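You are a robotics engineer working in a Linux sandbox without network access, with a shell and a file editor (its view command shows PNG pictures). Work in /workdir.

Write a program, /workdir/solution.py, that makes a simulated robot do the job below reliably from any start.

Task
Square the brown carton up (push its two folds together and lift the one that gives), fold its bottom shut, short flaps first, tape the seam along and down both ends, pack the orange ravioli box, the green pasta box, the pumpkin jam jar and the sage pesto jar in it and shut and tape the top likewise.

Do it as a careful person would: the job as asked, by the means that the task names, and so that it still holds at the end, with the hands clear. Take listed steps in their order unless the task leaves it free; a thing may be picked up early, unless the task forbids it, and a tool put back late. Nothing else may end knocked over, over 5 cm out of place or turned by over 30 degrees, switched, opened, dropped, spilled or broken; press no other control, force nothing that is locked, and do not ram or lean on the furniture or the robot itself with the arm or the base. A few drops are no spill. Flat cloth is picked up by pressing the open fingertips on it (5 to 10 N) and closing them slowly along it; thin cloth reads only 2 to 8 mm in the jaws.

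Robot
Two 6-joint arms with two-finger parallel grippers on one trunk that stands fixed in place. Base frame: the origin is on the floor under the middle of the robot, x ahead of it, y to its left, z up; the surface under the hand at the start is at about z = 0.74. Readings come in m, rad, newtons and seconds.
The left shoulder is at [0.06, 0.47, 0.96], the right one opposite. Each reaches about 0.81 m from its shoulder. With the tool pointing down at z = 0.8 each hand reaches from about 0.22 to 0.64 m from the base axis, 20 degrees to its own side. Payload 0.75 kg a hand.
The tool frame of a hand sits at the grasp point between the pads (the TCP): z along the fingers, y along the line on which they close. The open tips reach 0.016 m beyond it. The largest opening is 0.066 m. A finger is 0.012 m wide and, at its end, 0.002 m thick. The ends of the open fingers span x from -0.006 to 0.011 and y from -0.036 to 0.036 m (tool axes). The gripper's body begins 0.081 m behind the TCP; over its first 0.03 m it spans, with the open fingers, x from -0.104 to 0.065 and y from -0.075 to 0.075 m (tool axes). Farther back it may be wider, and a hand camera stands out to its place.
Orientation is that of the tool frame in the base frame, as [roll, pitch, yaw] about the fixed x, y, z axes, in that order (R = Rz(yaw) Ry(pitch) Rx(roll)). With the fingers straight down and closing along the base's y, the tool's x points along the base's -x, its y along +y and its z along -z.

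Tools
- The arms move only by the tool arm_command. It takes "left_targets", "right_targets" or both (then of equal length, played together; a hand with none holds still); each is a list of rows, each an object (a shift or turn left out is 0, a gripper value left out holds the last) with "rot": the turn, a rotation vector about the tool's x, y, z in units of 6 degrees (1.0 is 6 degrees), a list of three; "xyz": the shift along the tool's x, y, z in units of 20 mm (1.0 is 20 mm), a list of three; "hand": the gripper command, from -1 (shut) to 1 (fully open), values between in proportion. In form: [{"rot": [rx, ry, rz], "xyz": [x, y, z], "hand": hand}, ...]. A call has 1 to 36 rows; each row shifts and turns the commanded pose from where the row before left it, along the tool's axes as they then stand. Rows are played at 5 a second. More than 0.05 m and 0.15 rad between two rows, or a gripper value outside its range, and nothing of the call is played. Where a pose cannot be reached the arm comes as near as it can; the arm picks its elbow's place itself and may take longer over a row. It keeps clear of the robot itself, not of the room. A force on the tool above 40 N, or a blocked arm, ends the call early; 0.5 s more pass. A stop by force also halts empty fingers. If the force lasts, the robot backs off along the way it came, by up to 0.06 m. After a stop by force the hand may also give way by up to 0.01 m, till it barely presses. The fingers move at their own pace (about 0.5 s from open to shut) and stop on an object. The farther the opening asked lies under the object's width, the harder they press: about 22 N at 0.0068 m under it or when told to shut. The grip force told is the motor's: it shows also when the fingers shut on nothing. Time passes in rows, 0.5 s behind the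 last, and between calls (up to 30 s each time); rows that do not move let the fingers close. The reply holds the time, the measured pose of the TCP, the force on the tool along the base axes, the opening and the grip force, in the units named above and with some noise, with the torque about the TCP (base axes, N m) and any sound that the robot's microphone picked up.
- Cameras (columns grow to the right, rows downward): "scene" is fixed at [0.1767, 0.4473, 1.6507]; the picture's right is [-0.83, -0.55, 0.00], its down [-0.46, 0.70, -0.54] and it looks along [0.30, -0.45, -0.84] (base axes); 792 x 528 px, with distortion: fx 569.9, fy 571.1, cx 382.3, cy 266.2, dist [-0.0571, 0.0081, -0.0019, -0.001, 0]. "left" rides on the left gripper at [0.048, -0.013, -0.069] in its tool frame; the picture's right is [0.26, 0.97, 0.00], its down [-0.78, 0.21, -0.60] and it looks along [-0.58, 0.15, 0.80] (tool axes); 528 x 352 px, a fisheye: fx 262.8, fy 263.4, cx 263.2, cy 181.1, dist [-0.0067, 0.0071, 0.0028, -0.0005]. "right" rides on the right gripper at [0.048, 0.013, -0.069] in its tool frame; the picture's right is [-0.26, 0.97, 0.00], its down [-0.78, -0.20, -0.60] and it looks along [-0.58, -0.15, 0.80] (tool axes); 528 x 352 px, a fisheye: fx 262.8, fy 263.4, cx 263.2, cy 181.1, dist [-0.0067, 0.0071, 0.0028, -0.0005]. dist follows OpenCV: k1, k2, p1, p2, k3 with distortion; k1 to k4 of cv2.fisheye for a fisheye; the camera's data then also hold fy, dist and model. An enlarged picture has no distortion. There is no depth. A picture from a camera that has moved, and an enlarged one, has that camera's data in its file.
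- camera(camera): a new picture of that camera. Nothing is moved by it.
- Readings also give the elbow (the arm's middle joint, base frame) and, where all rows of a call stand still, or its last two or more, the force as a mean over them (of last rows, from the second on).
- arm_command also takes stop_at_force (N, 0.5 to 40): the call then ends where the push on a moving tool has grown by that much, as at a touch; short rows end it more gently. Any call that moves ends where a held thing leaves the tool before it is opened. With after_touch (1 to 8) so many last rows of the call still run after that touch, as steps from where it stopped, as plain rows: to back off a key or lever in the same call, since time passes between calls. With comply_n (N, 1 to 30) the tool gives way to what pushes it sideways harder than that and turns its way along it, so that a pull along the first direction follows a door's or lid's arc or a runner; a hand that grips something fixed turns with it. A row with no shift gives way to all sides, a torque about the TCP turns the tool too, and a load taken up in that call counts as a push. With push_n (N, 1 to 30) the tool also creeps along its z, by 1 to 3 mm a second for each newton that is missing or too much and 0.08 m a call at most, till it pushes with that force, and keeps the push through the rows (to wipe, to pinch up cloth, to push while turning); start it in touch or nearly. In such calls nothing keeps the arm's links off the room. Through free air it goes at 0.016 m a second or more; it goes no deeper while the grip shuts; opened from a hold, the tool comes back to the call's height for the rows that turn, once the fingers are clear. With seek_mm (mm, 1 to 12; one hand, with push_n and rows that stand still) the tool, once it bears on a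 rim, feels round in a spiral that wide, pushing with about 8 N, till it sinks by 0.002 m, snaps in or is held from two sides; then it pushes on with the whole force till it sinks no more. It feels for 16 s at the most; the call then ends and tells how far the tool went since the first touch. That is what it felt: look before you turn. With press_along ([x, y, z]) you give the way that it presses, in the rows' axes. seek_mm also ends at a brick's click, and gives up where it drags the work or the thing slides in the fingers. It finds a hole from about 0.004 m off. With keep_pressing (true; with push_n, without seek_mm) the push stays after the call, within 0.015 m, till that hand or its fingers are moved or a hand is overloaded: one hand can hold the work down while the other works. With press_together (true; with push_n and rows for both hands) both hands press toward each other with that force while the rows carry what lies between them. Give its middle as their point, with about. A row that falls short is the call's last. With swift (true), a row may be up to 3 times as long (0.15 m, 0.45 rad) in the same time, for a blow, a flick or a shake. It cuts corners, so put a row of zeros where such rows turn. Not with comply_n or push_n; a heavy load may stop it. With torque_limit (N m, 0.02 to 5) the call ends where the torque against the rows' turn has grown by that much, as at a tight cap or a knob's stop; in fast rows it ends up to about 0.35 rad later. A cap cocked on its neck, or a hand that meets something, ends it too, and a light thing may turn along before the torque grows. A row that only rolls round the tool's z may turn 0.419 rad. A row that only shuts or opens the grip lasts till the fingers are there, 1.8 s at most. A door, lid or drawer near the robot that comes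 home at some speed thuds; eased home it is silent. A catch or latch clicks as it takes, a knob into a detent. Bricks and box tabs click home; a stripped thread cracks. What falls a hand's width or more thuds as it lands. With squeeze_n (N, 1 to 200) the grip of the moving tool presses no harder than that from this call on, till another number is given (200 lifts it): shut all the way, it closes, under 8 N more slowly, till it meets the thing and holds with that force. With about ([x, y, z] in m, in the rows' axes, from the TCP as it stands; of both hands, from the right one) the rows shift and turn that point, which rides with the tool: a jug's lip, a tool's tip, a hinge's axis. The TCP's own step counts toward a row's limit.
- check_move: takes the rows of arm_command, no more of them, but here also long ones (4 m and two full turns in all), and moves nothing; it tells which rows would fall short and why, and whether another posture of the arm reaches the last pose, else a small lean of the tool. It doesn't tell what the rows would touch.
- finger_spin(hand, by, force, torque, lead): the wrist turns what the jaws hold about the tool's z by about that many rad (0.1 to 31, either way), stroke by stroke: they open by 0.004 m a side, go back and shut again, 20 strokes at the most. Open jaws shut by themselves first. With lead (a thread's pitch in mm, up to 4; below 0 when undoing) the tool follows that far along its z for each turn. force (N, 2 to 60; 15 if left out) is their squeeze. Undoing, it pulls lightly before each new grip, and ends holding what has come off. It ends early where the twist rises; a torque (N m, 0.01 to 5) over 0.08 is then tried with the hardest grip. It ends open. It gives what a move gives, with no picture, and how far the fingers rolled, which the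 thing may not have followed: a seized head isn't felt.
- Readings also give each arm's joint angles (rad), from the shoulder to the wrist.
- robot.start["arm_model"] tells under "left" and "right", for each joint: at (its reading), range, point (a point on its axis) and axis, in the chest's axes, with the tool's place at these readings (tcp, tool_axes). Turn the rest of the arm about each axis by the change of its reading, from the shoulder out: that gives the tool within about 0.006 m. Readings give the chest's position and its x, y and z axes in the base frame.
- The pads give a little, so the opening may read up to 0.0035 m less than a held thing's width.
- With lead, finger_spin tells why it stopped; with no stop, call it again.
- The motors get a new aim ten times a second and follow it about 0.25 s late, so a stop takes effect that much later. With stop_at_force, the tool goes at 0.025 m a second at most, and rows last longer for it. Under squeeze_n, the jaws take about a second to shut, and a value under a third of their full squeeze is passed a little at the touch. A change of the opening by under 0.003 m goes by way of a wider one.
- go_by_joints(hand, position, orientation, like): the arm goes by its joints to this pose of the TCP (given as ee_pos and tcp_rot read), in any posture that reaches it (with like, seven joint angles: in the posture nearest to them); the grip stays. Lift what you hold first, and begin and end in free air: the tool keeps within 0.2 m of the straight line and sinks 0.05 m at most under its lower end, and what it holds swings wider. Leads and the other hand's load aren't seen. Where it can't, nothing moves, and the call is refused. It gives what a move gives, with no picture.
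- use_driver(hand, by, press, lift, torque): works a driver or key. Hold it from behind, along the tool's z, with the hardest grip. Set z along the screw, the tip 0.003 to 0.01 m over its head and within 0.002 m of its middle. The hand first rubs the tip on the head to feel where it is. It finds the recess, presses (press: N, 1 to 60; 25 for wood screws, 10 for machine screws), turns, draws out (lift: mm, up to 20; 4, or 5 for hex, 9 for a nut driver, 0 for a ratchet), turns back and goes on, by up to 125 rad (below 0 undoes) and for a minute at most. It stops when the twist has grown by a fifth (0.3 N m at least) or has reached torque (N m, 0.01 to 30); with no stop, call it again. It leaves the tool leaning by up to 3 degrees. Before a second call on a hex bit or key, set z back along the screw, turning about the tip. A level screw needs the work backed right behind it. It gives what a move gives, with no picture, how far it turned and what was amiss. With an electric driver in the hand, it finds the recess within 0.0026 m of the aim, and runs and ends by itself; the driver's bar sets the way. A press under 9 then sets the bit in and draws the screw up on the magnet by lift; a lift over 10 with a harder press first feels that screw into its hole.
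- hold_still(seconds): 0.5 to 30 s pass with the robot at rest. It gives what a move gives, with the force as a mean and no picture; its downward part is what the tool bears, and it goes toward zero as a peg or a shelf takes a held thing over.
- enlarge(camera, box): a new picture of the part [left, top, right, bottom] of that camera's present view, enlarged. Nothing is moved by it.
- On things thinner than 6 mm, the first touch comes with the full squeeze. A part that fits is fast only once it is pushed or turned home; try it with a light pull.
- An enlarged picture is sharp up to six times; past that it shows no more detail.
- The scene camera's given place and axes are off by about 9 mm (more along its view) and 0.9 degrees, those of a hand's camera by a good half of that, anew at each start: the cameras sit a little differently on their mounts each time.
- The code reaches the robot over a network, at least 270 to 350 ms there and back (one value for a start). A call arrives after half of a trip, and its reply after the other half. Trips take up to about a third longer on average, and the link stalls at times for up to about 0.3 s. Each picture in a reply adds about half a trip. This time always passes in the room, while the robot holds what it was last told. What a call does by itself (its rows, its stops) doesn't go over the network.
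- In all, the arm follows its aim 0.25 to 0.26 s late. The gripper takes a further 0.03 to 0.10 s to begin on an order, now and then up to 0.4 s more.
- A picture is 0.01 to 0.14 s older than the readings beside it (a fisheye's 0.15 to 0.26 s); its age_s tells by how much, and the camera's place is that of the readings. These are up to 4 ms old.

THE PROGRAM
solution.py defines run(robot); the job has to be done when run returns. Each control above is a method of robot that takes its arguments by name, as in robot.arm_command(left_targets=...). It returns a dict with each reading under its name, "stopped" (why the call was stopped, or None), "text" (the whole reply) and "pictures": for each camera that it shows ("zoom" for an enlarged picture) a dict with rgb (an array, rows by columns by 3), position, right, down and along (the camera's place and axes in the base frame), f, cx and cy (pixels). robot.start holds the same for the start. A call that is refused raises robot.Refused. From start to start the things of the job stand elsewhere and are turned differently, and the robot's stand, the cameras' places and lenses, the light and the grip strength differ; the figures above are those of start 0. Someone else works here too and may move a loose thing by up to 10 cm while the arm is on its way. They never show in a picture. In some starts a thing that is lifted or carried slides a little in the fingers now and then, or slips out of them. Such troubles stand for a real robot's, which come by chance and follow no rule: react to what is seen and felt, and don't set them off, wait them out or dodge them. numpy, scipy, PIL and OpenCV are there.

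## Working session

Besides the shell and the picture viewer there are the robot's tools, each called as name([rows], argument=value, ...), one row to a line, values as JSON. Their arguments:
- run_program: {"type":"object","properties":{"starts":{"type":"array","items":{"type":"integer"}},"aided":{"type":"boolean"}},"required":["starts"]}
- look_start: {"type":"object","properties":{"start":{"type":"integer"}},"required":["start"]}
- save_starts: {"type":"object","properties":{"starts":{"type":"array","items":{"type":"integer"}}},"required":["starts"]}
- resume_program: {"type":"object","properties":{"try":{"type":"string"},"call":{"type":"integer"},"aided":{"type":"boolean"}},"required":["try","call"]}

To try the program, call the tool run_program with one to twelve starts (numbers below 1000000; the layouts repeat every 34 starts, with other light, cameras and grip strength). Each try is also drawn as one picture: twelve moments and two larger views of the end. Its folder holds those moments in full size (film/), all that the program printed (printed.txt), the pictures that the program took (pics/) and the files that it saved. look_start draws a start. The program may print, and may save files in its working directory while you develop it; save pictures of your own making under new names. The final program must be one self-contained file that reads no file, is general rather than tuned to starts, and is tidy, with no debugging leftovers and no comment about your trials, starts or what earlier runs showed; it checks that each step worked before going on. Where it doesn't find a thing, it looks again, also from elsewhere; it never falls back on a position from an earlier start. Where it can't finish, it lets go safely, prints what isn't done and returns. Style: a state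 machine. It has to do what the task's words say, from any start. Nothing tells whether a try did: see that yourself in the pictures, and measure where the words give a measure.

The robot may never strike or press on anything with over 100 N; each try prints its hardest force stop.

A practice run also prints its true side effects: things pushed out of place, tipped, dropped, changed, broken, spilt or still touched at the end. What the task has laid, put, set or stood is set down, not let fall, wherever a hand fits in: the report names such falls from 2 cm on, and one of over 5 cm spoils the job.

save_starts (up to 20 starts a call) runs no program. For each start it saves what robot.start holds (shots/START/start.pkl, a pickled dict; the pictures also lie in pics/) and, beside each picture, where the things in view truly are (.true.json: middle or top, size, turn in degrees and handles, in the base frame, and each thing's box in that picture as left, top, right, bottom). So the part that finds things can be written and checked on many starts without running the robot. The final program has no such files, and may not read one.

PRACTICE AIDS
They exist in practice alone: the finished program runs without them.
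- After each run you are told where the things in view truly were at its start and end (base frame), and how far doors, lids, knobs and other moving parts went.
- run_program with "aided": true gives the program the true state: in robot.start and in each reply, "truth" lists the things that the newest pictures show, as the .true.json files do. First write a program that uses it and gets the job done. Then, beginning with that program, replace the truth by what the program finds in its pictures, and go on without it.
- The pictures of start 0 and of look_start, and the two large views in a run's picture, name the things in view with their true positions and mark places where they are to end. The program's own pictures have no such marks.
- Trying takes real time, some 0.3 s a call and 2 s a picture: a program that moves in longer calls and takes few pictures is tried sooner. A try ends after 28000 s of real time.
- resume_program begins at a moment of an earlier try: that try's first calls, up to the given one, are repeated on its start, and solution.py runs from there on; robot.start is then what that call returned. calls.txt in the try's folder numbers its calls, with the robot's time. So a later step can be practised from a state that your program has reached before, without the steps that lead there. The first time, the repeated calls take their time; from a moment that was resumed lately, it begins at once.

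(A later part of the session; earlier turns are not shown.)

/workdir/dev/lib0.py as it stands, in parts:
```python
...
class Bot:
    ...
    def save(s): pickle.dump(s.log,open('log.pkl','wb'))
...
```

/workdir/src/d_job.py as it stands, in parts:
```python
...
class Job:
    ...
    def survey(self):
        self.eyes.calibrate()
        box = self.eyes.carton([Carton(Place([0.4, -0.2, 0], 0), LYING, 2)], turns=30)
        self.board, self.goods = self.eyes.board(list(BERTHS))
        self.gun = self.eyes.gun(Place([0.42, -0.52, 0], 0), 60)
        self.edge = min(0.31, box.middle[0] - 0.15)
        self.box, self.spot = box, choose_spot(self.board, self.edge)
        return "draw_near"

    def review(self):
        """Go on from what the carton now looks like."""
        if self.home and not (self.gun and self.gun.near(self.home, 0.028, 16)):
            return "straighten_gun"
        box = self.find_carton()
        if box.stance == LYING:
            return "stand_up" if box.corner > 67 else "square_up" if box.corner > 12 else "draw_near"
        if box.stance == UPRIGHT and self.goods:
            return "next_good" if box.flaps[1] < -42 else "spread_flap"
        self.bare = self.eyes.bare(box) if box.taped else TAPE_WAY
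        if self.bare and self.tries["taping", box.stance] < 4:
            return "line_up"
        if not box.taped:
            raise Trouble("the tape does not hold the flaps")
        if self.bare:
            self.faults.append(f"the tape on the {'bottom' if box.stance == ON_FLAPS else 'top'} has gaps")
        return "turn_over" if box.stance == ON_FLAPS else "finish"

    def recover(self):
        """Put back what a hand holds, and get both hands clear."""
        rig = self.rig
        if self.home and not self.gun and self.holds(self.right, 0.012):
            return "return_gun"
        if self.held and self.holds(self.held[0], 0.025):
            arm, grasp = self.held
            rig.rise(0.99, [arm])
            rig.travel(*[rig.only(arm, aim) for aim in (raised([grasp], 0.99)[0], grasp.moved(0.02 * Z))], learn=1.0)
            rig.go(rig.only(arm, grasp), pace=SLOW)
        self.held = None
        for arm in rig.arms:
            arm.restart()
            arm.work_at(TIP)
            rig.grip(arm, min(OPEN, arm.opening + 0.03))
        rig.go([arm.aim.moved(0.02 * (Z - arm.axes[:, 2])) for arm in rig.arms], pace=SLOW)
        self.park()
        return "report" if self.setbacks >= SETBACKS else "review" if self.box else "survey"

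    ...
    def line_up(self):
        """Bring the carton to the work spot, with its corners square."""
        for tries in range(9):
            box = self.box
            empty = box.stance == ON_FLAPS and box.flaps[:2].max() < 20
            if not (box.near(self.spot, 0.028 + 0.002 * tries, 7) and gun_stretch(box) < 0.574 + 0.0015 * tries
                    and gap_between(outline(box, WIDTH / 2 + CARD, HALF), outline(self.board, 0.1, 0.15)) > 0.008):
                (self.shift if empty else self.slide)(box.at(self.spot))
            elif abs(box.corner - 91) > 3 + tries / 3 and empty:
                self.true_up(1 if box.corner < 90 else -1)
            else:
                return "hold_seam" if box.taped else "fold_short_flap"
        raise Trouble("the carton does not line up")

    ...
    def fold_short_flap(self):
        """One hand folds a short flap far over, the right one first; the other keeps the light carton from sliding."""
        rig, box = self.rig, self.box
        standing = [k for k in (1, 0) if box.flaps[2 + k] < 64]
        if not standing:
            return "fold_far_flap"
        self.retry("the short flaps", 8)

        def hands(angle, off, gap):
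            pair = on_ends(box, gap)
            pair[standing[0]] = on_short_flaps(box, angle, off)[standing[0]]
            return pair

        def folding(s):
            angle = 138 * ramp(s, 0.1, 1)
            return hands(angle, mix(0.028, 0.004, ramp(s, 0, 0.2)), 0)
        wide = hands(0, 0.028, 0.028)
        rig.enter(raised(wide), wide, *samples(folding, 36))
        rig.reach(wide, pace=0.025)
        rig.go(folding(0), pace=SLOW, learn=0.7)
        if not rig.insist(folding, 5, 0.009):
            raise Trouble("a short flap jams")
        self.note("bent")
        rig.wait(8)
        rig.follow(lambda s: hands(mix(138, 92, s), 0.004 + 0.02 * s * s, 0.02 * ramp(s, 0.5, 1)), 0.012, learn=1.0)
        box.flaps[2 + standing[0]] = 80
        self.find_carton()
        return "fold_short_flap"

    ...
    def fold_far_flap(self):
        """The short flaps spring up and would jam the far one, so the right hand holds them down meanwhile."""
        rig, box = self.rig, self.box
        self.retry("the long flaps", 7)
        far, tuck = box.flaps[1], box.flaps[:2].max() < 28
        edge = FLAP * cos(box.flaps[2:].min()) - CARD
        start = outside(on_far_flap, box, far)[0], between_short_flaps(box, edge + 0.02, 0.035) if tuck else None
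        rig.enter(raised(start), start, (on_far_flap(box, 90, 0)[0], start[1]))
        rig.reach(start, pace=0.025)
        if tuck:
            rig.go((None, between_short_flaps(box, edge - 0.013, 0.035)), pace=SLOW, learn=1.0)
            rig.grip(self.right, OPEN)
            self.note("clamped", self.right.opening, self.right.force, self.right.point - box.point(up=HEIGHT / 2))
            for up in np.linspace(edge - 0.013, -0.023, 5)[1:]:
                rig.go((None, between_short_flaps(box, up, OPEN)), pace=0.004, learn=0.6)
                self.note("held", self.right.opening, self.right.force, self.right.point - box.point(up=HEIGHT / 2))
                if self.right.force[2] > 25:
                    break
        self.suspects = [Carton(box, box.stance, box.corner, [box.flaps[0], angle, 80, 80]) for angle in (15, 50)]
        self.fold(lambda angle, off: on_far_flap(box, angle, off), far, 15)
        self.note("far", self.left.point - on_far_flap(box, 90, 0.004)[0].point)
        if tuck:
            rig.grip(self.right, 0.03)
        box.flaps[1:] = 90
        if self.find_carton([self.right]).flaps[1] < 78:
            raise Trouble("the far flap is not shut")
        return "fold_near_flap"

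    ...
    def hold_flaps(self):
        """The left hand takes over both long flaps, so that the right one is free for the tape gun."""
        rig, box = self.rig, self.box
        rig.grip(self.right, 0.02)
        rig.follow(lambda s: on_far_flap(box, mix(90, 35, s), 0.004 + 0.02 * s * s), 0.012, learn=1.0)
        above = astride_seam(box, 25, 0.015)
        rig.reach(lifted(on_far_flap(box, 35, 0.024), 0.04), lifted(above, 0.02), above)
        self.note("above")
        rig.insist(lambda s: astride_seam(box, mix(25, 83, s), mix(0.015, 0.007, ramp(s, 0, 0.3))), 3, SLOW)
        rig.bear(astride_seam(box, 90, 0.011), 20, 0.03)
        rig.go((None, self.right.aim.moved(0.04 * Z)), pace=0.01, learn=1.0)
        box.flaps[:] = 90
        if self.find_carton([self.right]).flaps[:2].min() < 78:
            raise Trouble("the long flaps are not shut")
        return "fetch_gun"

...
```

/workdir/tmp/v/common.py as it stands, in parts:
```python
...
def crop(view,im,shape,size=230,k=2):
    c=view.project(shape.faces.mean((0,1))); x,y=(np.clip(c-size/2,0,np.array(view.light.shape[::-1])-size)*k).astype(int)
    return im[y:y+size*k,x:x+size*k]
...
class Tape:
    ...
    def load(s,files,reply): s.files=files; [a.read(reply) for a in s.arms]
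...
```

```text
start 47: the program ran to its end; ended at 1529 s after 902 calls; force stops 0; side effects: none; picture: runs/061_start47/film.png
truly, at the start (base frame, m): brown carton middle [0.405, -0.052, 0.742], turned -82.0 degrees; orange ravioli box middle [0.515, 0.35, 0.768], turned -36.0 degrees; brown carton inside top [0.361, -0.059, 0.818], turned -82.0 degrees; green pasta box middle [0.46, 0.273, 0.768], turned -36.0 degrees; pumpkin jam jar middle [0.36, 0.215, 0.772], turned -36.0 degrees; sage pesto jar middle [0.438, 0.159, 0.772], turned -36.0 degrees; brown carton left bottom flap middle [0.316, -0.03, 0.748], turned to 0.0 degrees (shut 90.0, open 0.0); brown carton left wall middle [0.4, -0.018, 0.748], turned to 2.0 degrees (shut 90.0, open 0.0); brown carton front bottom flap middle [0.317, -0.065, 0.742], turned to 0.0 degrees (shut 90.0, open 0.0); brown carton left top flap middle [0.484, -0.005, 0.748], turned to 0.0 degrees (shut 90.0, open 0.0); gift board middle [0.454, 0.265, 0.744], turned -36.0 degrees; brown carton front top flap middle [0.493, -0.04, 0.742], turned to 0.0 degrees (shut 90.0, open 0.0); brown carton back bottom flap middle [0.339, -0.214, 0.751], turned to 0.0 degrees (shut 90.0, open 0.0); brown carton back wall middle [0.427, -0.201, 0.751], turned to 178.0 degrees (shut 90.0, open 0.0); brown carton right bottom flap middle [0.348, -0.248, 0.744], turned to -0.0 degrees (shut 90.0, open 0.0); brown carton right wall middle [0.432, -0.236, 0.744], turned to 2.0 degrees (shut 90.0, open 0.0)
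truly, at the end (base frame, m): brown carton middle [0.462, -0.196, 0.792], turned -72.0 degrees; orange ravioli box middle [0.341, 0.01, 0.76], turned -126.0 degrees; brown carton inside top [0.388, -0.22, 0.749], turned -72.0 degrees; green pasta box middle [0.46, 0.273, 0.768], turned -36.0 degrees; pumpkin jam jar middle [0.36, 0.223, 0.772], turned -41.0 degrees; sage pesto jar middle [0.438, 0.159, 0.772], turned -36.0 degrees; brown carton left wall middle [0.354, -0.115, 0.793], turned to 88.8 degrees (shut 90.0, open 0.0); brown carton left top flap middle [0.355, -0.115, 0.878], turned to -0.0 degrees (shut 90.0, open 0.0); brown carton left bottom flap middle [0.366, -0.151, 0.747], turned to 89.8 degrees (shut 90.0, open 0.0); brown carton front bottom flap middle [0.425, -0.208, 0.742], turned to 90.1 degrees (shut 90.0, open 0.0); brown carton front top flap middle [0.494, -0.185, 0.862], turned to -58.8 degrees (shut 90.0, open 0.0); brown carton back top flap middle [0.317, -0.247, 0.883], turned to -1.4 degrees (shut 90.0, open 0.0); brown carton back bottom flap middle [0.352, -0.235, 0.743], turned to 89.2 degrees (shut 90.0, open 0.0); brown carton back wall middle [0.317, -0.247, 0.795], turned to 91.2 degrees (shut 90.0, open 0.0); brown carton right top flap middle [0.426, -0.327, 0.878], turned to 0.0 degrees (shut 90.0, open 0.0); gift board middle [0.454, 0.265, 0.744], turned -36.0 degrees
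truly, parts that move: brown carton left bottom flap turns from 90 (shut) to 0 (open) degrees: 0 at the start, 0 to 129.8 on the way, 89.8 at the end; brown carton left wall turns from 90 (shut) to 0 (open) degrees: 2 at the start, 2 to 135 on the way, 88.8 at the end; brown carton front bottom flap turns from 90 (shut) to 0 (open) degrees: 0 at the start, -1.8 to 90.4 on the way, 90.1 at the end; brown carton left top flap turns from 90 (shut) to 0 (open) degrees: 0 at the start, 0 to 0 on the way, -0 at the end; brown carton front top flap turns from 90 (shut) to 0 (open) degrees: 0 at the start, -101.2 to 4.1 on the way, -58.8 at the end; brown carton back bottom flap turns from 90 (shut) to 0 (open) degrees: 0 at the start, -9.6 to 90.8 on the way, 89.2 at the end; brown carton back wall turns from 90 (shut) to 0 (open) degrees: 178 at the start, 45 to 178 on the way, 91.2 at the end; brown carton right bottom flap turns from 90 (shut) to 0 (open) degrees: -0 at the start, -0 to 127.8 on the way, 89.8 at the end

start 49: the program ran to its end; ended at 1570 s after 893 calls; force stops 2, the hardest at 40 N; side effects: none; picture: runs/061_start49/film.png
truly, at the start (base frame, m): brown carton middle [0.458, -0.022, 0.742], turned -71.0 degrees; orange ravioli box middle [0.433, 0.393, 0.768], turned -17.0 degrees; brown carton inside top [0.416, -0.037, 0.818], turned -71.0 degrees; green pasta box middle [0.406, 0.302, 0.768], turned -17.0 degrees; pumpkin jam jar middle [0.329, 0.216, 0.772], turned -17.0 degrees; sage pesto jar middle [0.421, 0.188, 0.772], turned -17.0 degrees; brown carton left bottom flap middle [0.366, -0.016, 0.748], turned to 0.0 degrees (shut 90.0, open 0.0); brown carton front bottom flap middle [0.374, -0.051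, 0.742], turned to 0.0 degrees (shut 90.0, open 0.0); brown carton left wall middle [0.447, 0.011, 0.748], turned to 2.0 degrees (shut 90.0, open 0.0); brown carton back bottom flap middle [0.423, -0.193, 0.751], turned to 0.0 degrees (shut 90.0, open 0.0); brown carton back wall middle [0.507, -0.164, 0.751], turned to 178.0 degrees (shut 90.0, open 0.0); brown carton left top flap middle [0.527, 0.039, 0.748], turned to 0.0 degrees (shut 90.0, open 0.0); brown carton front top flap middle [0.542, 0.007, 0.742], turned to 0.0 degrees (shut 90.0, open 0.0); gift board middle [0.403, 0.293, 0.744], turned -17.0 degrees; brown carton back top flap middle [0.591, -0.135, 0.751], turned to 0.0 degrees (shut 90.0, open 0.0); red tape gun middle [0.447, -0.393, 0.769], turned 1.0 degrees
truly, at the end (base frame, m): brown carton middle [0.462, -0.158, 0.792], turned -89.0 degrees; orange ravioli box middle [0.383, -0.099, 0.767], turned -3.0 degrees; brown carton inside top [0.385, -0.159, 0.748], turned -89.0 degrees; green pasta box middle [0.391, -0.24, 0.767], turned 2.0 degrees; pumpkin jam jar middle [0.424, -0.169, 0.767], turned -10.0 degrees; sage pesto jar middle [0.347, -0.173, 0.767], turned -12.0 degrees; brown carton back top flap middle [0.309, -0.166, 0.881], turned to 0.7 degrees (shut 90.0, open 0.0); brown carton back wall middle [0.308, -0.166, 0.792], turned to 92.5 degrees (shut 90.0, open 0.0); brown carton right top flap middle [0.387, -0.274, 0.877], turned to 0.2 degrees (shut 90.0, open 0.0); brown carton left top flap middle [0.383, -0.05, 0.877], turned to 0.0 degrees (shut 90.0, open 0.0); brown carton back bottom flap middle [0.346, -0.166, 0.742], turned to 90.0 degrees (shut 90.0, open 0.0); brown carton right wall middle [0.386, -0.274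, 0.792], turned to 87.5 degrees (shut 90.0, open 0.0); brown carton front top flap middle [0.497, -0.157, 0.856], turned to -69.4 degrees (shut 90.0, open 0.0); brown carton right bottom flap middle [0.384, -0.236, 0.745], turned to 89.7 degrees (shut 90.0, open 0.0); brown carton front bottom flap middle [0.424, -0.158, 0.742], turned to 90.0 degrees (shut 90.0, open 0.0); brown carton left wall middle [0.383, -0.05, 0.792], turned to 87.5 degrees (shut 90.0, open 0.0)
truly, parts that move: brown carton left bottom flap turns from 90 (shut) to 0 (open) degrees: 0 at the start, 0 to 123.1 on the way, 89.7 at the end; brown carton front bottom flap turns from 90 (shut) to 0 (open) degrees: 0 at the start, -2.3 to 90.3 on the way, 90 at the end; brown carton left wall turns from 90 (shut) to 0 (open) degrees: 2 at the start, 2 to 135 on the way, 87.5 at the end; brown carton back bottom flap turns from 90 (shut) to 0 (open) degrees: 0 at the start, -7.5 to 90.7 on the way, 90 at the end; brown carton back wall turns from 90 (shut) to 0 (open) degrees: 178 at the start, 45 to 178 on the way, 92.5 at the end; brown carton left top flap turns from 90 (shut) to 0 (open) degrees: 0 at the start, 0 to 0 on the way, 0 at the end; brown carton front top flap turns from 90 (shut) to 0 (open) degrees: 0 at the start, -118.1 to 5.2 on the way, -69.4 at the end; brown carton back top flap turns from 90 (shut) to 0 (open) degrees: 0 at the start, -0.2 to 10.1 on the way, 0.7 at the end

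start 50: the program ran to its end; ended at 1087 s after 592 calls; force stops 11, the hardest at 52 N; side effects: pc gun was pushed out of place; picture: runs/061_start50/film.png
truly, at the start (base frame, m): brown carton middle [0.485, -0.089, 0.742], turned -94.0 degrees; orange ravioli box middle [0.496, 0.313, 0.768], turned -3.0 degrees; brown carton inside top [0.441, -0.086, 0.818], turned -94.0 degrees; green pasta box middle [0.491, 0.218, 0.768], turned -3.0 degrees; pumpkin jam jar middle [0.438, 0.116, 0.772], turned -3.0 degrees; sage pesto jar middle [0.534, 0.111, 0.772], turned -3.0 degrees; brown carton front bottom flap middle [0.397, -0.083, 0.742], turned to 0.0 degrees (shut 90.0, open 0.0); brown carton left bottom flap middle [0.403, -0.049, 0.748], turned to 0.0 degrees (shut 90.0, open 0.0); brown carton back bottom flap middle [0.387, -0.233, 0.751], turned to 0.0 degrees (shut 90.0, open 0.0); gift board middle [0.491, 0.208, 0.744], turned -3.0 degrees; brown carton left wall middle [0.488, -0.054, 0.748], turned to 2.0 degrees (shut 90.0, open 0.0); brown carton right bottom flap middle [0.388, -0.268, 0.744], turned to -0.0 degrees (shut 90.0, open 0.0); brown carton back wall middle [0.475, -0.239, 0.751], turned to 178.0 degrees (shut 90.0, open 0.0); brown carton right wall middle [0.473, -0.274, 0.744], turned to 2.0 degrees (shut 90.0, open 0.0); brown carton left top flap middle [0.572, -0.06, 0.748], turned to 0.0 degrees (shut 90.0, open 0.0); brown carton front top flap middle [0.574, -0.095, 0.742], turned to 0.0 degrees (shut 90.0, open 0.0)
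truly, at the end (base frame, m): brown carton middle [0.323, -0.226, 0.866], turned -51.0 degrees; orange ravioli box middle [0.496, 0.315, 0.768], turned -3.0 degrees; brown carton inside top [0.383, -0.178, 0.911], turned -51.0 degrees; green pasta box middle [0.491, 0.22, 0.768], turned -3.0 degrees; pumpkin jam jar middle [0.437, 0.124, 0.772], turned -4.0 degrees; sage pesto jar middle [0.534, 0.113, 0.772], turned -3.0 degrees; brown carton front bottom flap middle [0.347, -0.207, 0.94], turned to 52.6 degrees (shut 90.0, open 0.0); brown carton right bottom flap middle [0.429, -0.235, 0.915], turned to 87.2 degrees (shut 90.0, open 0.0); brown carton right wall middle [0.453, -0.264, 0.866], turned to 89.9 degrees (shut 90.0, open 0.0); brown carton back bottom flap middle [0.419, -0.148, 0.94], turned to 52.6 degrees (shut 90.0, open 0.0); brown carton left bottom flap middle [0.336, -0.12, 0.915], turned to 87.2 degrees (shut 90.0, open 0.0); brown carton front top flap middle [0.323, -0.225, 0.778], turned to 1.0 degrees (shut 90.0, open 0.0); brown carton right top flap middle [0.453, -0.265, 0.782], turned to -0.0 degrees (shut 90.0, open 0.0); brown carton left wall middle [0.312, -0.091, 0.866], turned to 89.9 degrees (shut 90.0, open 0.0); brown carton back wall middle [0.442, -0.129, 0.866], turned to 90.1 degrees (shut 90.0, open 0.0); brown carton left top flap middle [0.313, -0.091, 0.782], turned to 1.4 degrees (shut 90.0, open 0.0)
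truly, parts that move: brown carton front bottom flap turns from 90 (shut) to 0 (open) degrees: 0 at the start, -2 to 90.3 on the way, 52.6 at the end; brown carton left bottom flap turns from 90 (shut) to 0 (open) degrees: 0 at the start, 0 to 127.9 on the way, 87.2 at the end; brown carton back bottom flap turns from 90 (shut) to 0 (open) degrees: 0 at the start, -7.5 to 90.5 on the way, 52.6 at the end; brown carton left wall turns from 90 (shut) to 0 (open) degrees: 2 at the start, 2 to 135 on the way, 89.9 at the end; brown carton right bottom flap turns from 90 (shut) to 0 (open) degrees: -0 at the start, -0 to 126.2 on the way, 87.2 at the end; brown carton back wall turns from 90 (shut) to 0 (open) degrees: 178 at the start, 45 to 178 on the way, 90.1 at the end; brown carton right wall turns from 90 (shut) to 0 (open) degrees: 2 at the start, 2 to 135 on the way, 89.9 at the end; brown carton left top flap turns from 90 (shut) to 0 (open) degrees: 0 at the start, -1.4 to 2.5 on the way, 1.4 at the end

start 51: the program ran to its end; ended at 1638 s after 349 calls; force stops 5, the hardest at 52 N; side effects: pc board was pushed out of place; picture: runs/061_start51/film.png
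truly, at the start (base frame, m): brown carton middle [0.475, -0.108, 0.742], turned -87.0 degrees; orange ravioli box middle [0.672, 0.171, 0.768], turned -104.0 degrees; brown carton inside top [0.43, -0.11, 0.818], turned -87.0 degrees; green pasta box middle [0.58, 0.194, 0.768], turned -104.0 degrees; pumpkin jam jar middle [0.49, 0.267, 0.772], turned -104.0 degrees; sage pesto jar middle [0.467, 0.173, 0.772], turned -104.0 degrees; brown carton front bottom flap middle [0.386, -0.112, 0.742], turned to 0.0 degrees (shut 90.0, open 0.0); brown carton left bottom flap middle [0.389, -0.077, 0.748], turned to 0.0 degrees (shut 90.0, open 0.0); brown carton back bottom flap middle [0.393, -0.262, 0.751], turned to 0.0 degrees (shut 90.0, open 0.0); brown carton left wall middle [0.473, -0.073, 0.748], turned to 2.0 degrees (shut 90.0, open 0.0); brown carton back wall middle [0.482, -0.258, 0.751], turned to 178.0 degrees (shut 90.0, open 0.0); brown carton right bottom flap middle [0.399, -0.297, 0.744], turned to -0.0 degrees (shut 90.0, open 0.0); brown carton left top flap middle [0.558, -0.069, 0.748], turned to 0.0 degrees (shut 90.0, open 0.0); brown carton front top flap middle [0.564, -0.104, 0.742], turned to 0.0 degrees (shut 90.0, open 0.0); brown carton back top flap middle [0.571, -0.254, 0.751], turned to 0.0 degrees (shut 90.0, open 0.0); brown carton right top flap middle [0.569, -0.289, 0.744], turned to -0.0 degrees (shut 90.0, open 0.0)
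truly, at the end (base frame, m): brown carton middle [0.484, 0.089, 0.742], turned -104.0 degrees; orange ravioli box middle [0.7, 0.253, 0.768], turned -105.0 degrees; brown carton inside top [0.441, 0.099, 0.818], turned -104.0 degrees; green pasta box middle [0.607, 0.276, 0.768], turned -104.0 degrees; pumpkin jam jar middle [0.517, 0.348, 0.772], turned -103.0 degrees; sage pesto jar middle [0.527, 0.265, 0.772], turned -103.0 degrees; red tape gun middle [0.377, -0.469, 0.769], turned -10.0 degrees; brown carton left bottom flap middle [0.413, 0.155, 0.785], turned to 0.0 degrees (shut 90.0, open 0.0)
truly, parts that move: brown carton front bottom flap turns from 90 (shut) to 0 (open) degrees: 0 at the start, 0 to 0.6 on the way, 0 at the end; brown carton left bottom flap turns from 90 (shut) to 0 (open) degrees: 0 at the start, 0 to 0 on the way, 0 at the end; brown carton back bottom flap turns from 90 (shut) to 0 (open) degrees: 0 at the start, 0 to 0.1 on the way, 0.1 at the end; brown carton left wall turns from 90 (shut) to 0 (open) degrees: 2 at the start, 2 to 80.2 on the way, 32 at the end; brown carton back wall turns from 90 (shut) to 0 (open) degrees: 178 at the start, 99.8 to 178 on the way, 148 at the end; brown carton right bottom flap turns from 90 (shut) to 0 (open) degrees: -0 at the start, -0.1 to -0 on the way, -0.1 at the end; brown carton left top flap turns from 90 (shut) to 0 (open) degrees: 0 at the start, -2.5 to 1.4 on the way, 0.2 at the end; brown carton front top flap turns from 90 (shut) to 0 (open) degrees: 0 at the start, -0.1 to 0.5 on the way, 0.2 at the end

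start 52: the program ran to its end; ended at 920 s after 445 calls; force stops 8, the hardest at 40 N; side effects: none; picture: runs/061_start52/film.png
truly, at the start (base frame, m): brown carton middle [0.459, -0.061, 0.742], turned -76.0 degrees; orange ravioli box middle [0.682, 0.263, 0.768], turned -75.0 degrees; brown carton inside top [0.416, -0.072, 0.818], turned -76.0 degrees; green pasta box middle [0.59, 0.239, 0.768], turned -75.0 degrees; pumpkin jam jar middle [0.476, 0.258, 0.772], turned -75.0 degrees; sage pesto jar middle [0.501, 0.165, 0.772], turned -75.0 degrees; brown carton left bottom flap middle [0.368, -0.048, 0.748], turned to 0.0 degrees (shut 90.0, open 0.0); brown carton front bottom flap middle [0.373, -0.083, 0.742], turned to 0.0 degrees (shut 90.0, open 0.0); brown carton left wall middle [0.451, -0.027, 0.748], turned to 2.0 degrees (shut 90.0, open 0.0); brown carton back bottom flap middle [0.409, -0.228, 0.751], turned to 0.0 degrees (shut 90.0, open 0.0); brown carton back wall middle [0.495, -0.207, 0.751], turned to 178.0 degrees (shut 90.0, open 0.0); brown carton left top flap middle [0.533, -0.007, 0.748], turned to 0.0 degrees (shut 90.0, open 0.0); brown carton front top flap middle [0.545, -0.04, 0.742], turned to 0.0 degrees (shut 90.0, open 0.0); gift board middle [0.58, 0.236, 0.744], turned -75.0 degrees; brown carton back top flap middle [0.581, -0.186, 0.751], turned to 0.0 degrees (shut 90.0, open 0.0)
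truly, at the end (base frame, m): brown carton middle [0.32, -0.143, 0.866], turned -110.0 degrees; orange ravioli box middle [0.682, 0.263, 0.768], turned -75.0 degrees; green pasta box middle [0.59, 0.239, 0.768], turned -75.0 degrees; pumpkin jam jar middle [0.476, 0.258, 0.772], turned -75.0 degrees; sage pesto jar middle [0.501, 0.165, 0.772], turned -75.0 degrees; brown carton right bottom flap middle [0.353, -0.275, 0.951], turned to -1.9 degrees (shut 90.0, open 0.0); brown carton right wall middle [0.353, -0.274, 0.866], turned to 90.7 degrees (shut 90.0, open 0.0); brown carton front bottom flap middle [0.319, -0.143, 0.955], turned to -0.9 degrees (shut 90.0, open 0.0); brown carton back bottom flap middle [0.459, -0.192, 0.955], turned to 9.6 degrees (shut 90.0, open 0.0); brown carton right top flap middle [0.353, -0.273, 0.782], turned to 0.1 degrees (shut 90.0, open 0.0); brown carton back wall middle [0.465, -0.194, 0.866], turned to 89.3 degrees (shut 90.0, open 0.0); red tape gun middle [0.497, -0.447, 0.769], turned -11.0 degrees; brown carton front top flap middle [0.32, -0.143, 0.778], turned to 0.0 degrees (shut 90.0, open 0.0); brown carton left bottom flap middle [0.431, -0.064, 0.951], turned to -0.4 degrees (shut 90.0, open 0.0); brown carton back top flap middle [0.464, -0.194, 0.778], turned to 1.0 degrees (shut 90.0, open 0.0); brown carton left wall middle [0.431, -0.064, 0.866], turned to 90.7 degrees (shut 90.0, open 0.0)
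truly, parts that move: brown carton left bottom flap turns from 90 (shut) to 0 (open) degrees: 0 at the start, -1.3 to 2.5 on the way, -0.4 at the end; brown carton front bottom flap turns from 90 (shut) to 0 (open) degrees: 0 at the start, -4 to 0.2 on the way, -0.9 at the end; brown carton left wall turns from 90 (shut) to 0 (open) degrees: 2 at the start, 2 to 135 on the way, 90.7 at the end; brown carton back bottom flap turns from 90 (shut) to 0 (open) degrees: 0 at the start, -5.2 to 21.2 on the way, 9.6 at the end; brown carton back wall turns from 90 (shut) to 0 (open) degrees: 178 at the start, 45 to 178 on the way, 89.3 at the end; brown carton left top flap turns from 90 (shut) to 0 (open) degrees: 0 at the start, -1.4 to 0 on the way, -0.5 at the end; brown carton front top flap turns from 90 (shut) to 0 (open) degrees: 0 at the start, -1.5 to 7.8 on the way, 0 at the end; brown carton back top flap turns from 90 (shut) to 0 (open) degrees: 0 at the start, -2 to 1.5 on the way, 1 at the end

start 53: the program ran to its end; ended at 398 s after 161 calls; force stops 1, the hardest at 40 N; side effects: none; picture: runs/061_start53/film.png
truly, at the start (base frame, m): brown carton middle [0.443, -0.213, 0.742], turned -115.0 degrees; orange ravioli box middle [0.523, 0.003, 0.768], turned -165.0 degrees; brown carton inside top [0.402, -0.194, 0.818], turned -115.0 degrees; green pasta box middle [0.499, 0.095, 0.768], turned -165.0 degrees; pumpkin jam jar middle [0.518, 0.209, 0.772], turned -165.0 degrees; sage pesto jar middle [0.425, 0.184, 0.772], turned -165.0 degrees; brown carton left bottom flap middle [0.38, -0.146, 0.748], turned to 0.0 degrees (shut 90.0, open 0.0); brown carton front bottom flap middle [0.362, -0.176, 0.742],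 turned to 0.0 degrees (shut 90.0, open 0.0); brown carton left wall middle [0.457, -0.181, 0.748], turned to 2.0 degrees (shut 90.0, open 0.0); gift board middle [0.496, 0.105, 0.744], turned -165.0 degrees; brown carton back bottom flap middle [0.299, -0.312, 0.751], turned to 0.0 degrees (shut 90.0, open 0.0); brown carton back wall middle [0.379, -0.349, 0.751], turned to 178.0 degrees (shut 90.0, open 0.0); brown carton right bottom flap middle [0.287, -0.345, 0.744], turned to -0.0 degrees (shut 90.0, open 0.0); brown carton left top flap middle [0.534, -0.217, 0.748], turned to 0.0 degrees (shut 90.0, open 0.0); brown carton front top flap middle [0.523, -0.251, 0.742], turned to 0.0 degrees (shut 90.0, open 0.0); brown carton right wall middle [0.364, -0.381, 0.744], turned to 2.0 degrees (shut 90.0, open 0.0)
truly, at the end (base frame, m): brown carton middle [0.36, -0.189, 0.742], turned -86.0 degrees; orange ravioli box middle [0.523, 0.004, 0.768], turned -165.0 degrees; green pasta box middle [0.499, 0.095, 0.768], turned -165.0 degrees; pumpkin jam jar middle [0.518, 0.209, 0.772], turned -165.0 degrees; sage pesto jar middle [0.425, 0.184, 0.772], turned -165.0 degrees; brown carton right bottom flap middle [0.284, -0.311, 0.818], turned to 0.0 degrees (shut 90.0, open 0.0); brown carton back bottom flap middle [0.275, -0.204, 0.881], turned to 22.2 degrees (shut 90.0, open 0.0); brown carton right wall middle [0.369, -0.305, 0.818], turned to 86.5 degrees (shut 90.0, open 0.0); brown carton back wall middle [0.361, -0.198, 0.895], turned to 93.5 degrees (shut 90.0, open 0.0); brown carton right top flap middle [0.453, -0.299, 0.818], turned to 0.0 degrees (shut 90.0, open 0.0); brown carton back top flap middle [0.449, -0.192, 0.895], turned to 0.2 degrees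 (shut 90.0, open 0.0); red tape gun middle [0.412, -0.601, 0.769], turned 12.0 degrees; brown carton front bottom flap middle [0.271, -0.196, 0.742], turned to 1.1 degrees (shut 90.0, open 0.0); brown carton left bottom flap middle [0.268, -0.087, 0.819], turned to -1.4 degrees (shut 90.0, open 0.0); brown carton left wall middle [0.352, -0.082, 0.819], turned to 86.5 degrees (shut 90.0, open 0.0); brown carton front top flap middle [0.449, -0.183, 0.742], turned to 0.9 degrees (shut 90.0, open 0.0)
truly, parts that move: brown carton left bottom flap turns from 90 (shut) to 0 (open) degrees: 0 at the start, -5 to 0 on the way, -1.4 at the end; brown carton front bottom flap turns from 90 (shut) to 0 (open) degrees: 0 at the start, 0 to 1.1 on the way, 1.1 at the end; brown carton left wall turns from 90 (shut) to 0 (open) degrees: 2 at the start, 2 to 132.8 on the way, 86.5 at the end; brown carton back bottom flap turns from 90 (shut) to 0 (open) degrees: 0 at the start, -11.3 to 48.4 on the way, 22.2 at the end; brown carton back wall turns from 90 (shut) to 0 (open) degrees: 178 at the start, 47.2 to 178 on the way, 93.5 at the end; brown carton right bottom flap turns from 90 (shut) to 0 (open) degrees: -0 at the start, -0 to -0 on the way, 0 at the end; brown carton left top flap turns from 90 (shut) to 0 (open) degrees: 0 at the start, 0 to 0.5 on the way, 0.5 at the end; brown carton front top flap turns from 90 (shut) to 0 (open) degrees: 0 at the start, 0 to 8.4 on the way, 0.9 at the end
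```

```bash
cd /workdir; for d in runs/061*; do echo "--- $d"; grep "^==\|^[a-z_]*: \|CRASH\|TIMEOUT\|Not done" $d/out.txt | sed 's/^== \([a-z_]*\) > [A-Za-z_]* \[[0-9]*\] \([0-9]*\)s \([0-9]*\)r/\1@\2/' | grep -v "^review@\|^next_good@" | sed 's/fold_short_flap/short/; s/fold_far_flap/far/; s/fold_near_flap/near/; s/square_up/sq/; s/draw_near/dn/; s/straighten_gun/STR/; s/return_gun/ret/; s/fetch_gun/fetch/' | tr '\n' ' ' | cut -c1-700; echo; tail -2 $d/out.txt | head -1 | cut -c1-80; done
```

```text
--- runs/061_start38
survey@28 dn@48 sq: something is in a hand's way sq@59 recover@71 dn@74 sq: something is in a hand's way sq@86 recover@97 dn@100 sq: something is in a hand's way sq@115 recover@126 dn@129 sq: something is in a hand's way sq@142 recover@154 dn@157 sq@324 stand_up@358 line_up@485 short@519 short@556 short@556 far@596 near@610 hold_flaps@632 fetch: something is in a hand's way fetch@651 recover@664 line_up@668 short@668 far: the far flap is not shut far@688 recover@700 line_up@724 short@724 far@749 near@765 hold_flaps@788 fetch: something is in a hand's way fetch@807 recover@820 line_up@823 short@823 far@844 near@858 hold_flaps@879 fetch: something is in a hand's way fetch@900 recover@913 line_

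Not done: its bottom is not shut and taped; the orange ravioli box is not packed
--- runs/061_start40
survey@18 dn@36 sq@72 dn@97 sq@130 dn@158 sq@184 dn@209 sq@245 dn@251 sq@288 dn@314 sq@350 dn@378 sq@403 dn@432 sq@468 dn@496 sq@535 dn@561 sq@596 dn@624 sq@660 dn@687 sq@722 dn@749 sq: no success with squaring up sq@749 recover@758 Not done: the carton is not squared up; its bottom is not shut and taped; the orange ravioli box is not packed; the green pasta box is not packed; the pumpkin jam jar is not packed; the sage pesto jar is not packed; its top is not shut and taped report@758 

Not done: the carton is not squared up; its bottom is not shut and taped; the or
--- runs/061_start41
survey@24 dn@24 sq@183 stand_up@213 line_up@262 short@296 short@333 short@333 far@372 near@388 hold_flaps@408 fetch@437 tape_start@541 hold_beside@551 tape_end@637 cut@640 ret@671 STR@700 line_up@733 hold_seam@740 fetch@764 tape_start@960 hold_beside@971 tape_end@975 cut@979 ret@1010 STR@1036 line_up@1047 hold_seam@1060 fetch@1088 tape_start@1164 hold_beside@1175 tape_end@1180 cut@1183 ret@1212 STR@1240 line_up@1251 hold_seam@1261 fetch@1287 tape_start@1367 hold_beside@1379 tape_end@1383 cut@1387 ret@1418 STR@1450 turn_over@1535 TIMEOUT 

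== turn_over > review [888] 1535s 3065r
--- runs/061_start42
survey@28 dn@47 sq@205 stand_up@236 line_up@355 short@386 short@423 short@423 far@462 near@478 hold_flaps@499 fetch@524 tape_start@629 hold_beside@644 tape_end@791 cut@795 ret@826 STR@855 line_up@866 hold_seam@874 fetch@903 tape_start@993 hold_beside@1006 tape_end@1110 cut@1114 ret@1145 line_up@1160 hold_seam@1171 fetch@1196 tape_start@1486 TIMEOUT 

== tape_start > hold_beside [939] 1486s 3050r
--- runs/061_start44
survey@24 dn@46 sq@86 dn@93 sq@133 dn@161 sq@198 dn@228 sq@264 dn@295 sq@333 dn@363 sq@403 dn@433 sq@472 dn@500 sq@542 dn@573 sq@616 dn@647 sq@687 dn@718 sq@755 dn@782 sq@819 dn@850 sq: no success with squaring up sq@850 recover@860 Not done: the carton is not squared up; its bottom is not shut and taped; the orange ravioli box is not packed; the green pasta box is not packed; the pumpkin jam jar is not packed; the sage pesto jar is not packed; its top is not shut and taped report@860 

Not done: the carton is not squared up; its bottom is not shut and taped; the or
--- runs/061_start46
survey@21 dn@21 sq@175 stand_up@206 line_up@254 short@288 short@323 short@323 far@361 near@378 hold_flaps@398 fetch@422 tape_start@537 hold_beside@550 tape_end@654 cut@657 ret@687 line_up@701 hold_seam@709 fetch@733 tape_start@806 hold_beside@820 tape_end@824 cut@828 ret@854 line_up@868 hold_seam@876 fetch@900 tape_start@977 hold_beside@990 tape_end@994 cut@998 ret@1029 line_up@1043 hold_seam@1050 fetch@1076 tape_start@1144 hold_beside@1155 tape_end@1159 cut@1163 ret@1194 turn_over@1282 spread_flap@1316 bring_near@1356 pack@1398 bring_near@1443 pack@1486 bring_near@1528 TIMEOUT 

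== bring_near > next_good [848] 1528s 3033r
--- runs/061_start47
survey@24 dn@24 sq@185 stand_up@216 line_up@268 short@299 short@333 short@333 far@371 near@385 hold_flaps@406 fetch@434 tape_start@625 hold_beside@636 tape_end@720 cut@723 ret@751 STR@779 line_up@789 hold_seam@797 fetch@829 tape_start@906 hold_beside@917 tape_end@921 cut@925 ret@955 STR@986 line_up@997 hold_seam@1005 fetch@1031 tape_start@1104 hold_beside@1115 tape_end@1119 cut@1123 ret@1152 STR@1180 line_up@1190 hold_seam@1199 fetch@1226 tape_start@1298 hold_beside@1309 tape_end@1313 cut@1316 ret@1344 STR@1371 turn_over@1453 spread_flap@1486 bring_near@1529 TIMEOUT 

== bring_near > next_good [902] 1529s 3010r
--- runs/061_start49
survey@25 dn@25 sq@174 stand_up@204 line_up@260 short@293 short@327 short@327 far@364 near@378 hold_flaps@398 fetch@425 tape_start: something is in a hand's way tape_start@479 recover@480 ret@510 STR@538 line_up@544 short@544 far@568 near@582 hold_flaps@604 fetch@629 tape_start@728 hold_beside@744 tape_end@838 cut@841 ret@868 STR@895 line_up@906 hold_seam@914 fetch@938 tape_start@989 hold_beside@1008 tape_end@1013 cut@1016 ret@1046 STR@1071 turn_over@1154 spread_flap@1184 bring_near@1224 pack@1273 bring_near@1312 bring_near@1349 pack@1396 bring_near@1438 pack@1484 bring_near@1527 pack@1570 TIMEOUT 

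== pack > review [893] 1570s 3010r
--- runs/061_start50
survey@23 dn@42 sq@74 dn@97 sq@255 stand_up@285 line_up@332 short@365 short@402 short@402 far: a long flap jams far@427 recover@438 line_up@462 short@462 far: a long flap jams far@488 recover@499 line_up@524 short@524 far@559 near@576 hold_flaps@597 fetch: something is in a hand's way fetch@618 recover@631 line_up@656 short@656 far: the far flap is not shut far@680 recover@692 line_up@739 short@739 far@761 near@775 hold_flaps@796 fetch: something is in a hand's way fetch@815 recover@828 line_up@832 short@832 far@851 near@865 hold_flaps@894 fetch: something is in a hand's way fetch@916 recover@929 line_up@957 short@957 far@979 near@993 hold_flaps@1014 fetch: something is in a hand's way fetch

Not done: its bottom is not shut and taped; the orange ravioli box is not packed
--- runs/061_start51
survey@30 dn@53 sq: something is in a hand's way sq@67 recover@78 dn@81 sq@130 dn@137 sq@298 sq@451 sq@594 sq@740 sq@888 sq@1033 sq@1180 sq@1327 sq@1474 sq@1622 sq: no success with squaring up sq@1627 recover@1638 Not done: the carton is not squared up; its bottom is not shut and taped; the orange ravioli box is not packed; the green pasta box is not packed; the pumpkin jam jar is not packed; the sage pesto jar is not packed; its top is not shut and taped report@1638 

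Not done: the carton is not squared up; its bottom is not shut and taped; the or
--- runs/061_start52
survey@26 dn@26 sq@183 stand_up@214 line_up@291 short: a short flap jams short@305 recover@316 line_up@364 short: a short flap jams short@377 recover@388 line_up@436 short: a short flap jams short@450 recover@460 line_up@510 short: a short flap jams short@526 recover@537 line_up@564 short: a short flap jams short@578 recover@588 line_up@612 short: a short flap jams short@626 recover@637 line_up@684 short: a short flap jams short@698 recover@709 line_up@756 short: a short flap jams short@772 recover@783 review: the carton is not to be seen recover@819 review: the carton is not to be seen recover@853 review: the carton is not to be seen recover@886 review: the carton is not to be seen recover@

Not done: its bottom is not shut and taped; the orange ravioli box is not packed
--- runs/061_start53
survey@25 dn@56 sq@214 sq@239 stand_up@269 stand_up@298 stand_up@326 stand_up@355 stand_up@384 stand_up: no success with standing the carton up stand_up@388 recover@398 Not done: the carton is not squared up; its bottom is not shut and taped; the orange ravioli box is not packed; the green pasta box is not packed; the pumpkin jam jar is not packed; the sage pesto jar is not packed; its top is not shut and taped report@398 

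Not done: the carton is not squared up; its bottom is not shut and taped; the or
```

```bash
cd /workdir; ./o 061_start38 . 32 150; ./o 061_start38 "== hold_flaps" 14 150;  ./o 061_start50 "== hold_flaps" 12 150; grep -h "bare" runs/061*/out.txt | tr -s ' ' | cut -c1-130
```

```text
--- runs/061_start38
 [13] carton L [446 -202] -15 3 [0 0 0 0] err [-3 -4 72] 0 1 [0 0 0 0]
 [15] good_in orange l [469 215] -78 err [-2 -4 0] 0 t0
 [15] good_in green l [561 234] -78 err [-3 -4 0] 0 t0
 [15] good_in pumpkin l [672 208] 0 err [-5 -4 0] 78 t0
 [15] good_in sage l NONE
 [17] good_in orange l [470 215] -78 err [-1 -4 0] 0 t0
 [17] good_in green l [561 234] -79 err [-3 -4 0] -1 t0
 [17] good_in pumpkin l [672 208] 0 err [-5 -4 0] 78 t0
 [17] good_in sage l NONE
 [19] good_in orange l [471 215] -78 err [0 -4 0] 0 t0
 [19] good_in green l [564 234] -79 err [0 -4 0] -1 t0
 [19] good_in pumpkin l [655 303] 0 err [-22 91 0] 78 t0
 [19] good_in sage l [676 209] 0 err [19 -98 0] 78 t0
 [21] good_in orange l [470 214] -78 err [-1 -5 0] 0 t0
 [21] good_in green l [563 233] -78 err [-1 -5 0] 0 t0
 [21] good_in pumpkin l [675 206] 0 err [-2 -6 0] 78 t0
 [21] good_in sage l [653 302] 0 err [-4 -5 0] 78 t0
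 [21] board [571 234] -78 err [-3 -6 -4] 0 t0 or err [-1 -5 0] gr err [-1 -5 0] pu err [-2 -6 0] sa err [-4 -5 0]
 [23] gun_in [428 -449] -16 err [-1 -1 0] 1 t0
 [25] gun_in [428 -450] -16 err [-1 -2 0] 1 t0
== survey > draw_near [25] 28s 72r
 [37] carton L [445 -196] 9 4 [0 0 0 0] err [-3 -2 72] 0 2 [0 0 0 0]
== draw_near > square_up [37] 48s 116r
 ! 40 [] row 2 (right hand):  60 N (the reading
 ! 41 [] row 3 (right hand):  44 N (the reading
square_up: something is in a hand's way
== square_up > recover [41] 59s 133r
== recover > review [46] 71s 151r
 [49] carton L [447 -197] 9 4 [-1 1 1 0] err [-1 -4 72] 0 2 [0 0 0 0]
== review > draw_near [49] 74s 164r
== draw_near > square_up [49] 74s 164r
 ! 52 [] row 2 (right hand):  47 N (the reading
--- runs/061_start38
== hold_flaps > fetch_gun [297] 632s 1189r
 [299] gun_in [387 -502] -34
 [301] gun_in [387 -502] -34
 [304] gun_in [386 -493] -32 err [0 9 0] 3 t0
 [306] gun_in [387 -494] -33 err [1 8 0] 2 t0
 ! 307 [] row 4 (right hand):  46 N (the reading
 ! 308 [] row 3 (right hand):  52 N (the reading
fetch_gun: something is in a hand's way
== fetch_gun > recover [308] 651s 1225r
== recover > review [313] 664s 1245r
 [316] carton O [383 -162] 40 90 [53 52 86 86] err [-2 -4 -1] 0 0 [0 -1 -2 -1]
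== review > line_up [316] 668s 1253r
== line_up > fold_short_flap [316] 668s 1253r
== fold_short_flap > fold_far_flap [316] 668s 1253r
--- runs/061_start50
== hold_flaps > fetch_gun [298] 597s 1140r
 [300] gun_in [540 -518] -27
 [303] gun_in [559 -516] -32 err [8 -3 0] -6 t0
 [305] gun_in [552 -513] -32 err [1 0 0] -6 t0
 ! 306 [] row 4 (right hand):  45 N (the reading
 ! 308 [] row 2 (right hand):  52 N (the reading
 ! 309 [] row 4 (right hand):  43 N (the reading
fetch_gun: something is in a hand's way
== fetch_gun > recover [309] 618s 1183r
== recover > review [314] 631s 1203r
 [317] carton O [401 -161] 51 90 [52 52 86 86] err [-6 3 -1] 0 0 [0 0 -2 -1]
== review > line_up [317] 635s 1212r
 [389] bare [-146 -128] [17 15 15 63 64 65 65 65 76 75 71 71 65 53 83 92 88]
 [613] bare [-146 -128] [10 12 11 63 64 64 63 63 75 74 76 73 70 58 87 86 88]
 [734] bare [-146 -128] [14 13 13 62 62 63 63 63 76 74 77 75 71 61 85 89 88]
 [860] bare [-146 -128] [12 14 12 64 64 64 65 64 76 75 74 74 69 59 84 87 88]
 [491] bare [-146 -128 20 40 60 80 100 128] [19 13 14 62 61 58 55 50 52 -1 0 0 -1 0 -2 79 81]
 [690] bare [-146] [20 13 18 64 62 60 57 52 55 26 76 75 72 65 83 81 83]
 [391] bare [-146 -128] [ 9 4 7 62 64 64 63 60 79 78 77 76 71 59 64 57 56]
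 [489] bare [-146 -128] [11 5 9 64 65 66 65 63 78 77 76 75 68 58 61 57 54]
 [592] bare [-146 -128] [11 5 9 65 65 66 65 63 78 77 76 74 68 61 61 54 54]
 [688] bare [-146 -128] [11 6 6 65 67 67 66 64 78 77 76 74 70 60 61 59 55]
 [472] bare [-146 -128] [ 5 6 5 64 65 67 66 64 74 74 73 71 64 43 78 79 1]
 [602] bare [-146 -128] [ 6 6 6 65 67 67 67 67 74 72 71 71 62 45 77 74 2]
 [720] bare [-146 -128] [ 6 7 7 67 67 68 70 70 73 71 70 69 60 45 78 79 3]
 [836] bare [-146 -128] [ 7 6 7 67 68 69 70 71 74 72 71 70 61 45 79 77 3]
 [534] bare [-128] [24 19 17 64 67 68 68 66 76 75 76 77 71 56 79 75 2]
 [638] bare [] [23 21 18 64 66 68 67 66 76 76 76 76 70 53 73 73 4]
```

```bash
cd /workdir; for s in 40 44; do ./o 061_start$s " carton" 400 140 | grep -v "good_in\|gun_in\|board\|goal\|==" | head -26; done; ./o 061_start51 . 400 140 | grep -v "good_in\|gun_in\|board\|goal" | head -32
```

```text
--- runs/061_start40
 [13] carton L [375 -188] -14 2 [0 0 0 0] err [-6 4 72] 0 0 [0 0 0 0]
 [28] carton L [372 -185] -3 2 [0 0 0 0] err [-8 4 72] -1 0 [0 0 0 0]
[40] planted 4 382
[42] span 19.0 [5 4 0] [1 1 1] [-9 20 10] [-6 -18 3]
[43] given 2 98 [-5 16 11] [-2 -10 -5]
 [50] carton L [380 -172] -1 3 [0 0 0 0] err [-6 4 72] 0 1 [0 0 0 0]
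 [62] carton L [378 -184] -1 2 [1 0 0 0] err [-7 4 72] -1 0 [0 0 0 0]
[71] planted 4 382
[73] span 18.0 [0 2 0] [-1 0 -1] [5 4 7] [-9 -20 4]
[74] given 2 96 [4 5 7] [-2 -9 -6]
 [81] carton L [375 -162] -1 2 [1 0 0 0] err [-8 3 72] -1 0 [0 0 0 0]
 [95] carton L [360 -176] -1 3 [1 0 0 0] err [-8 2 72] -1 1 [0 0 0 0]
[106] planted 3 378
[108] span 20.0 [4 -2 3] [1 0 0] [-3 15 7] [-3 -22 1]
 [114] carton L [362 -154] 0 2 [1 0 0 0] err [-9 2 72] -1 0 [0 0 0 0]
 [126] carton L [361 -181] 0 2 [1 0 0 0] err [-9 3 72] -1 0 [0 0 0 0]
[138] planted 3 381
[140] span 15.0 [3 1 0] [-1 -2 0] [-10 22 15] [-4 -22 2]
[141] given 2 99 [-7 19 15] [-2 -9 -6]
 [148] carton L [362 -174] 0 3 [2 0 1 0] err [-8 2 72] -1 1 [0 0 0 0]
[159] planted 4 382
[161] span 20.0 [0 3 0] [-1 1 0] [2 6 8] [-7 -20 2]
[162] given 2 100 [2 6 6] [-1 -9 -6]
 [169] carton L [360 -153] 0 3 [0 0 0 0] err [-8 1 72] -1 1 [0 0 0 0]
 [182] carton L [362 -175] 2 2 [0 0 0 0] err [-7 2 72] -1 0 [0 0 0 0]
--- runs/061_start44
 [16] carton L [303 -241] -13 2 [0 0 0 0] err [-2 2 72] 1 0 [0 0 0 0]
 [34] carton L [330 -252] 3 2 [0 0 0 0] err [-3 2 72] 1 0 [0 0 0 0]
[48] planted 4 381
[50] span 16.0 [0 3 0] [-7 0 1] [1 7 9] [1 -21 -5]
[51] given 4 98 [2 7 6] [1 -6 -6]
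 [58] carton L [332 -236] 3 3 [0 0 0 0] err [-4 1 72] 0 1 [0 0 0 0]
[70] planted 3 381
[72] span 18.0 [0 2 0] [-8 0 0] [-0 10 8] [0 -21 -7]
[73] given 3 100 [-1 9 7] [0 -8 -6]
 [80] carton L [336 -216] 4 3 [0 0 0 0] err [-3 0 72] 0 1 [0 0 0 0]
 [92] carton L [346 -241] 4 3 [0 0 0 0] err [-5 0 72] 0 1 [0 0 0 0]
[101] planted 4 381
[103] span 17.0 [1 2 0] [-6 0 1] [1 5 12] [3 -18 -6]
[104] given 5 99 [2 6 10] [1 -6 -5]
[105] given 9
 [112] carton L [342 -216] 4 3 [0 0 0 0] err [-5 0 70] 0 0 [0 0 0 0]
 [125] carton L [342 -241] 5 2 [0 0 0 0] err [-5 0 72] 0 0 [0 0 0 0]
[134] planted 5 381
[136] span 15.0 [0 1 0] [-3 -1 2] [1 10 20] [6 -19 -3]
[137] given 6 98 [-0 7 16] [-0 -4 -6]
[138] given 9
 [145] carton L [338 -225] 4 5 [0 0 0 0] err [-5 -1 68] 0 0 [0 0 0 0]
 [158] carton L [337 -252] 4 3 [0 0 0 0] err [-5 -1 71] 0 1 [0 0 0 0]
[168] planted 5 381
[170] span 15.0 [0 2 0] [-4 -1 2] [-0 10 12] [3 -21 -4]
--- runs/061_start51
 [16] carton L [477 -190] 2 4 [0 0 0 0] err [-2 -7 72] -1 2 [0 0 0 0]
== survey > draw_near [28] 30s 90r
 [42] carton L [475 -187] 9 3 [0 1 1 0] err [-4 -7 72] 0 1 [0 0 0 0]
== draw_near > square_up [42] 53s 137r
 ! 47 [] row 2 (right hand):  52 N (the reading
 ! 48 [] row 4 (right hand):  46 N (the reading
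square_up: something is in a hand's way
== square_up > recover [48] 67s 158r
== recover > review [53] 78s 177r
 [56] carton L [476 -188] 9 4 [0 0 0 0] err [-4 -8 72] 0 2 [0 0 0 0]
== review > draw_near [56] 81s 189r
== draw_near > square_up [56] 81s 189r
[69] planted 6 373
[71] planted 7 372
[73] planted 6 372
[75] span 26.0 [-4 1 0] [-5 13 3] [-1 9 6] [7 -16 -0]
[76] given 0 91 [-2 14 9] [1 -22 -1]
== square_up > review [79] 130s 279r
 [83] carton L [479 -164] 8 4 [0 0 0 0] err [-3 -7 71] 0 2 [0 0 0 0]
== review > draw_near [83] 137s 297r
== draw_near > square_up [83] 137s 298r
[95] planted 3 371
[97] span 26.0 [0 0 0] [-4 12 0] [-4 10 12] [5 -18 -2]
[98] given 22 100 [-3 11 12] [0 -8 -2]
[99] given 28
[103] deep 158
[110] eased [-5 10 24] [-8 -19 -3]
== square_up > review [113] 298s 649r
 [117] carton L [470 -108] 5 20 [0 0 0 0] err [1 -7 50] -1 1 [0 0 0 0]
== review > square_up [117] 304s 660r
[132] deep 159
```

```bash
cd /workdir; ls runs/061_start40/film; python3 - <<'EOF'
import glob
from PIL import Image,ImageDraw
def M(run):
    import pickle
    calls=[e[0] for e in pickle.load(open(run+'/log.pkl','rb'))['log'] if e[1] in('camera','enlarge')]
    fs=sorted((f for f in glob.glob(run+'/pics/*.png') if not f.split('/')[-1].startswith('000')),key=lambda f:int(f.split('/')[-1].split('_')[0])); return dict(zip(calls[::-1],fs[::-1]))
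ims=[Image.open(M('runs/061_start'+s)[n]).convert('RGB').crop((100,40,420,300)) for s,n in(('41',389),('46',391),('47',472),('49',534))]
W=Image.new('RGB',(1280,260))
for j,i in enumerate(ims): W.paste(i,(320*j,0))
W.save('tmp/a.png')
EOF
```

```text
00_0s.png
01_36s.png
02_57s.png
03_97s.png
04_141s.png
05_176s.png
06_251s.png
07_315s.png
08_432s.png
09_591s.png
10_658s.png
11_758s.png
```

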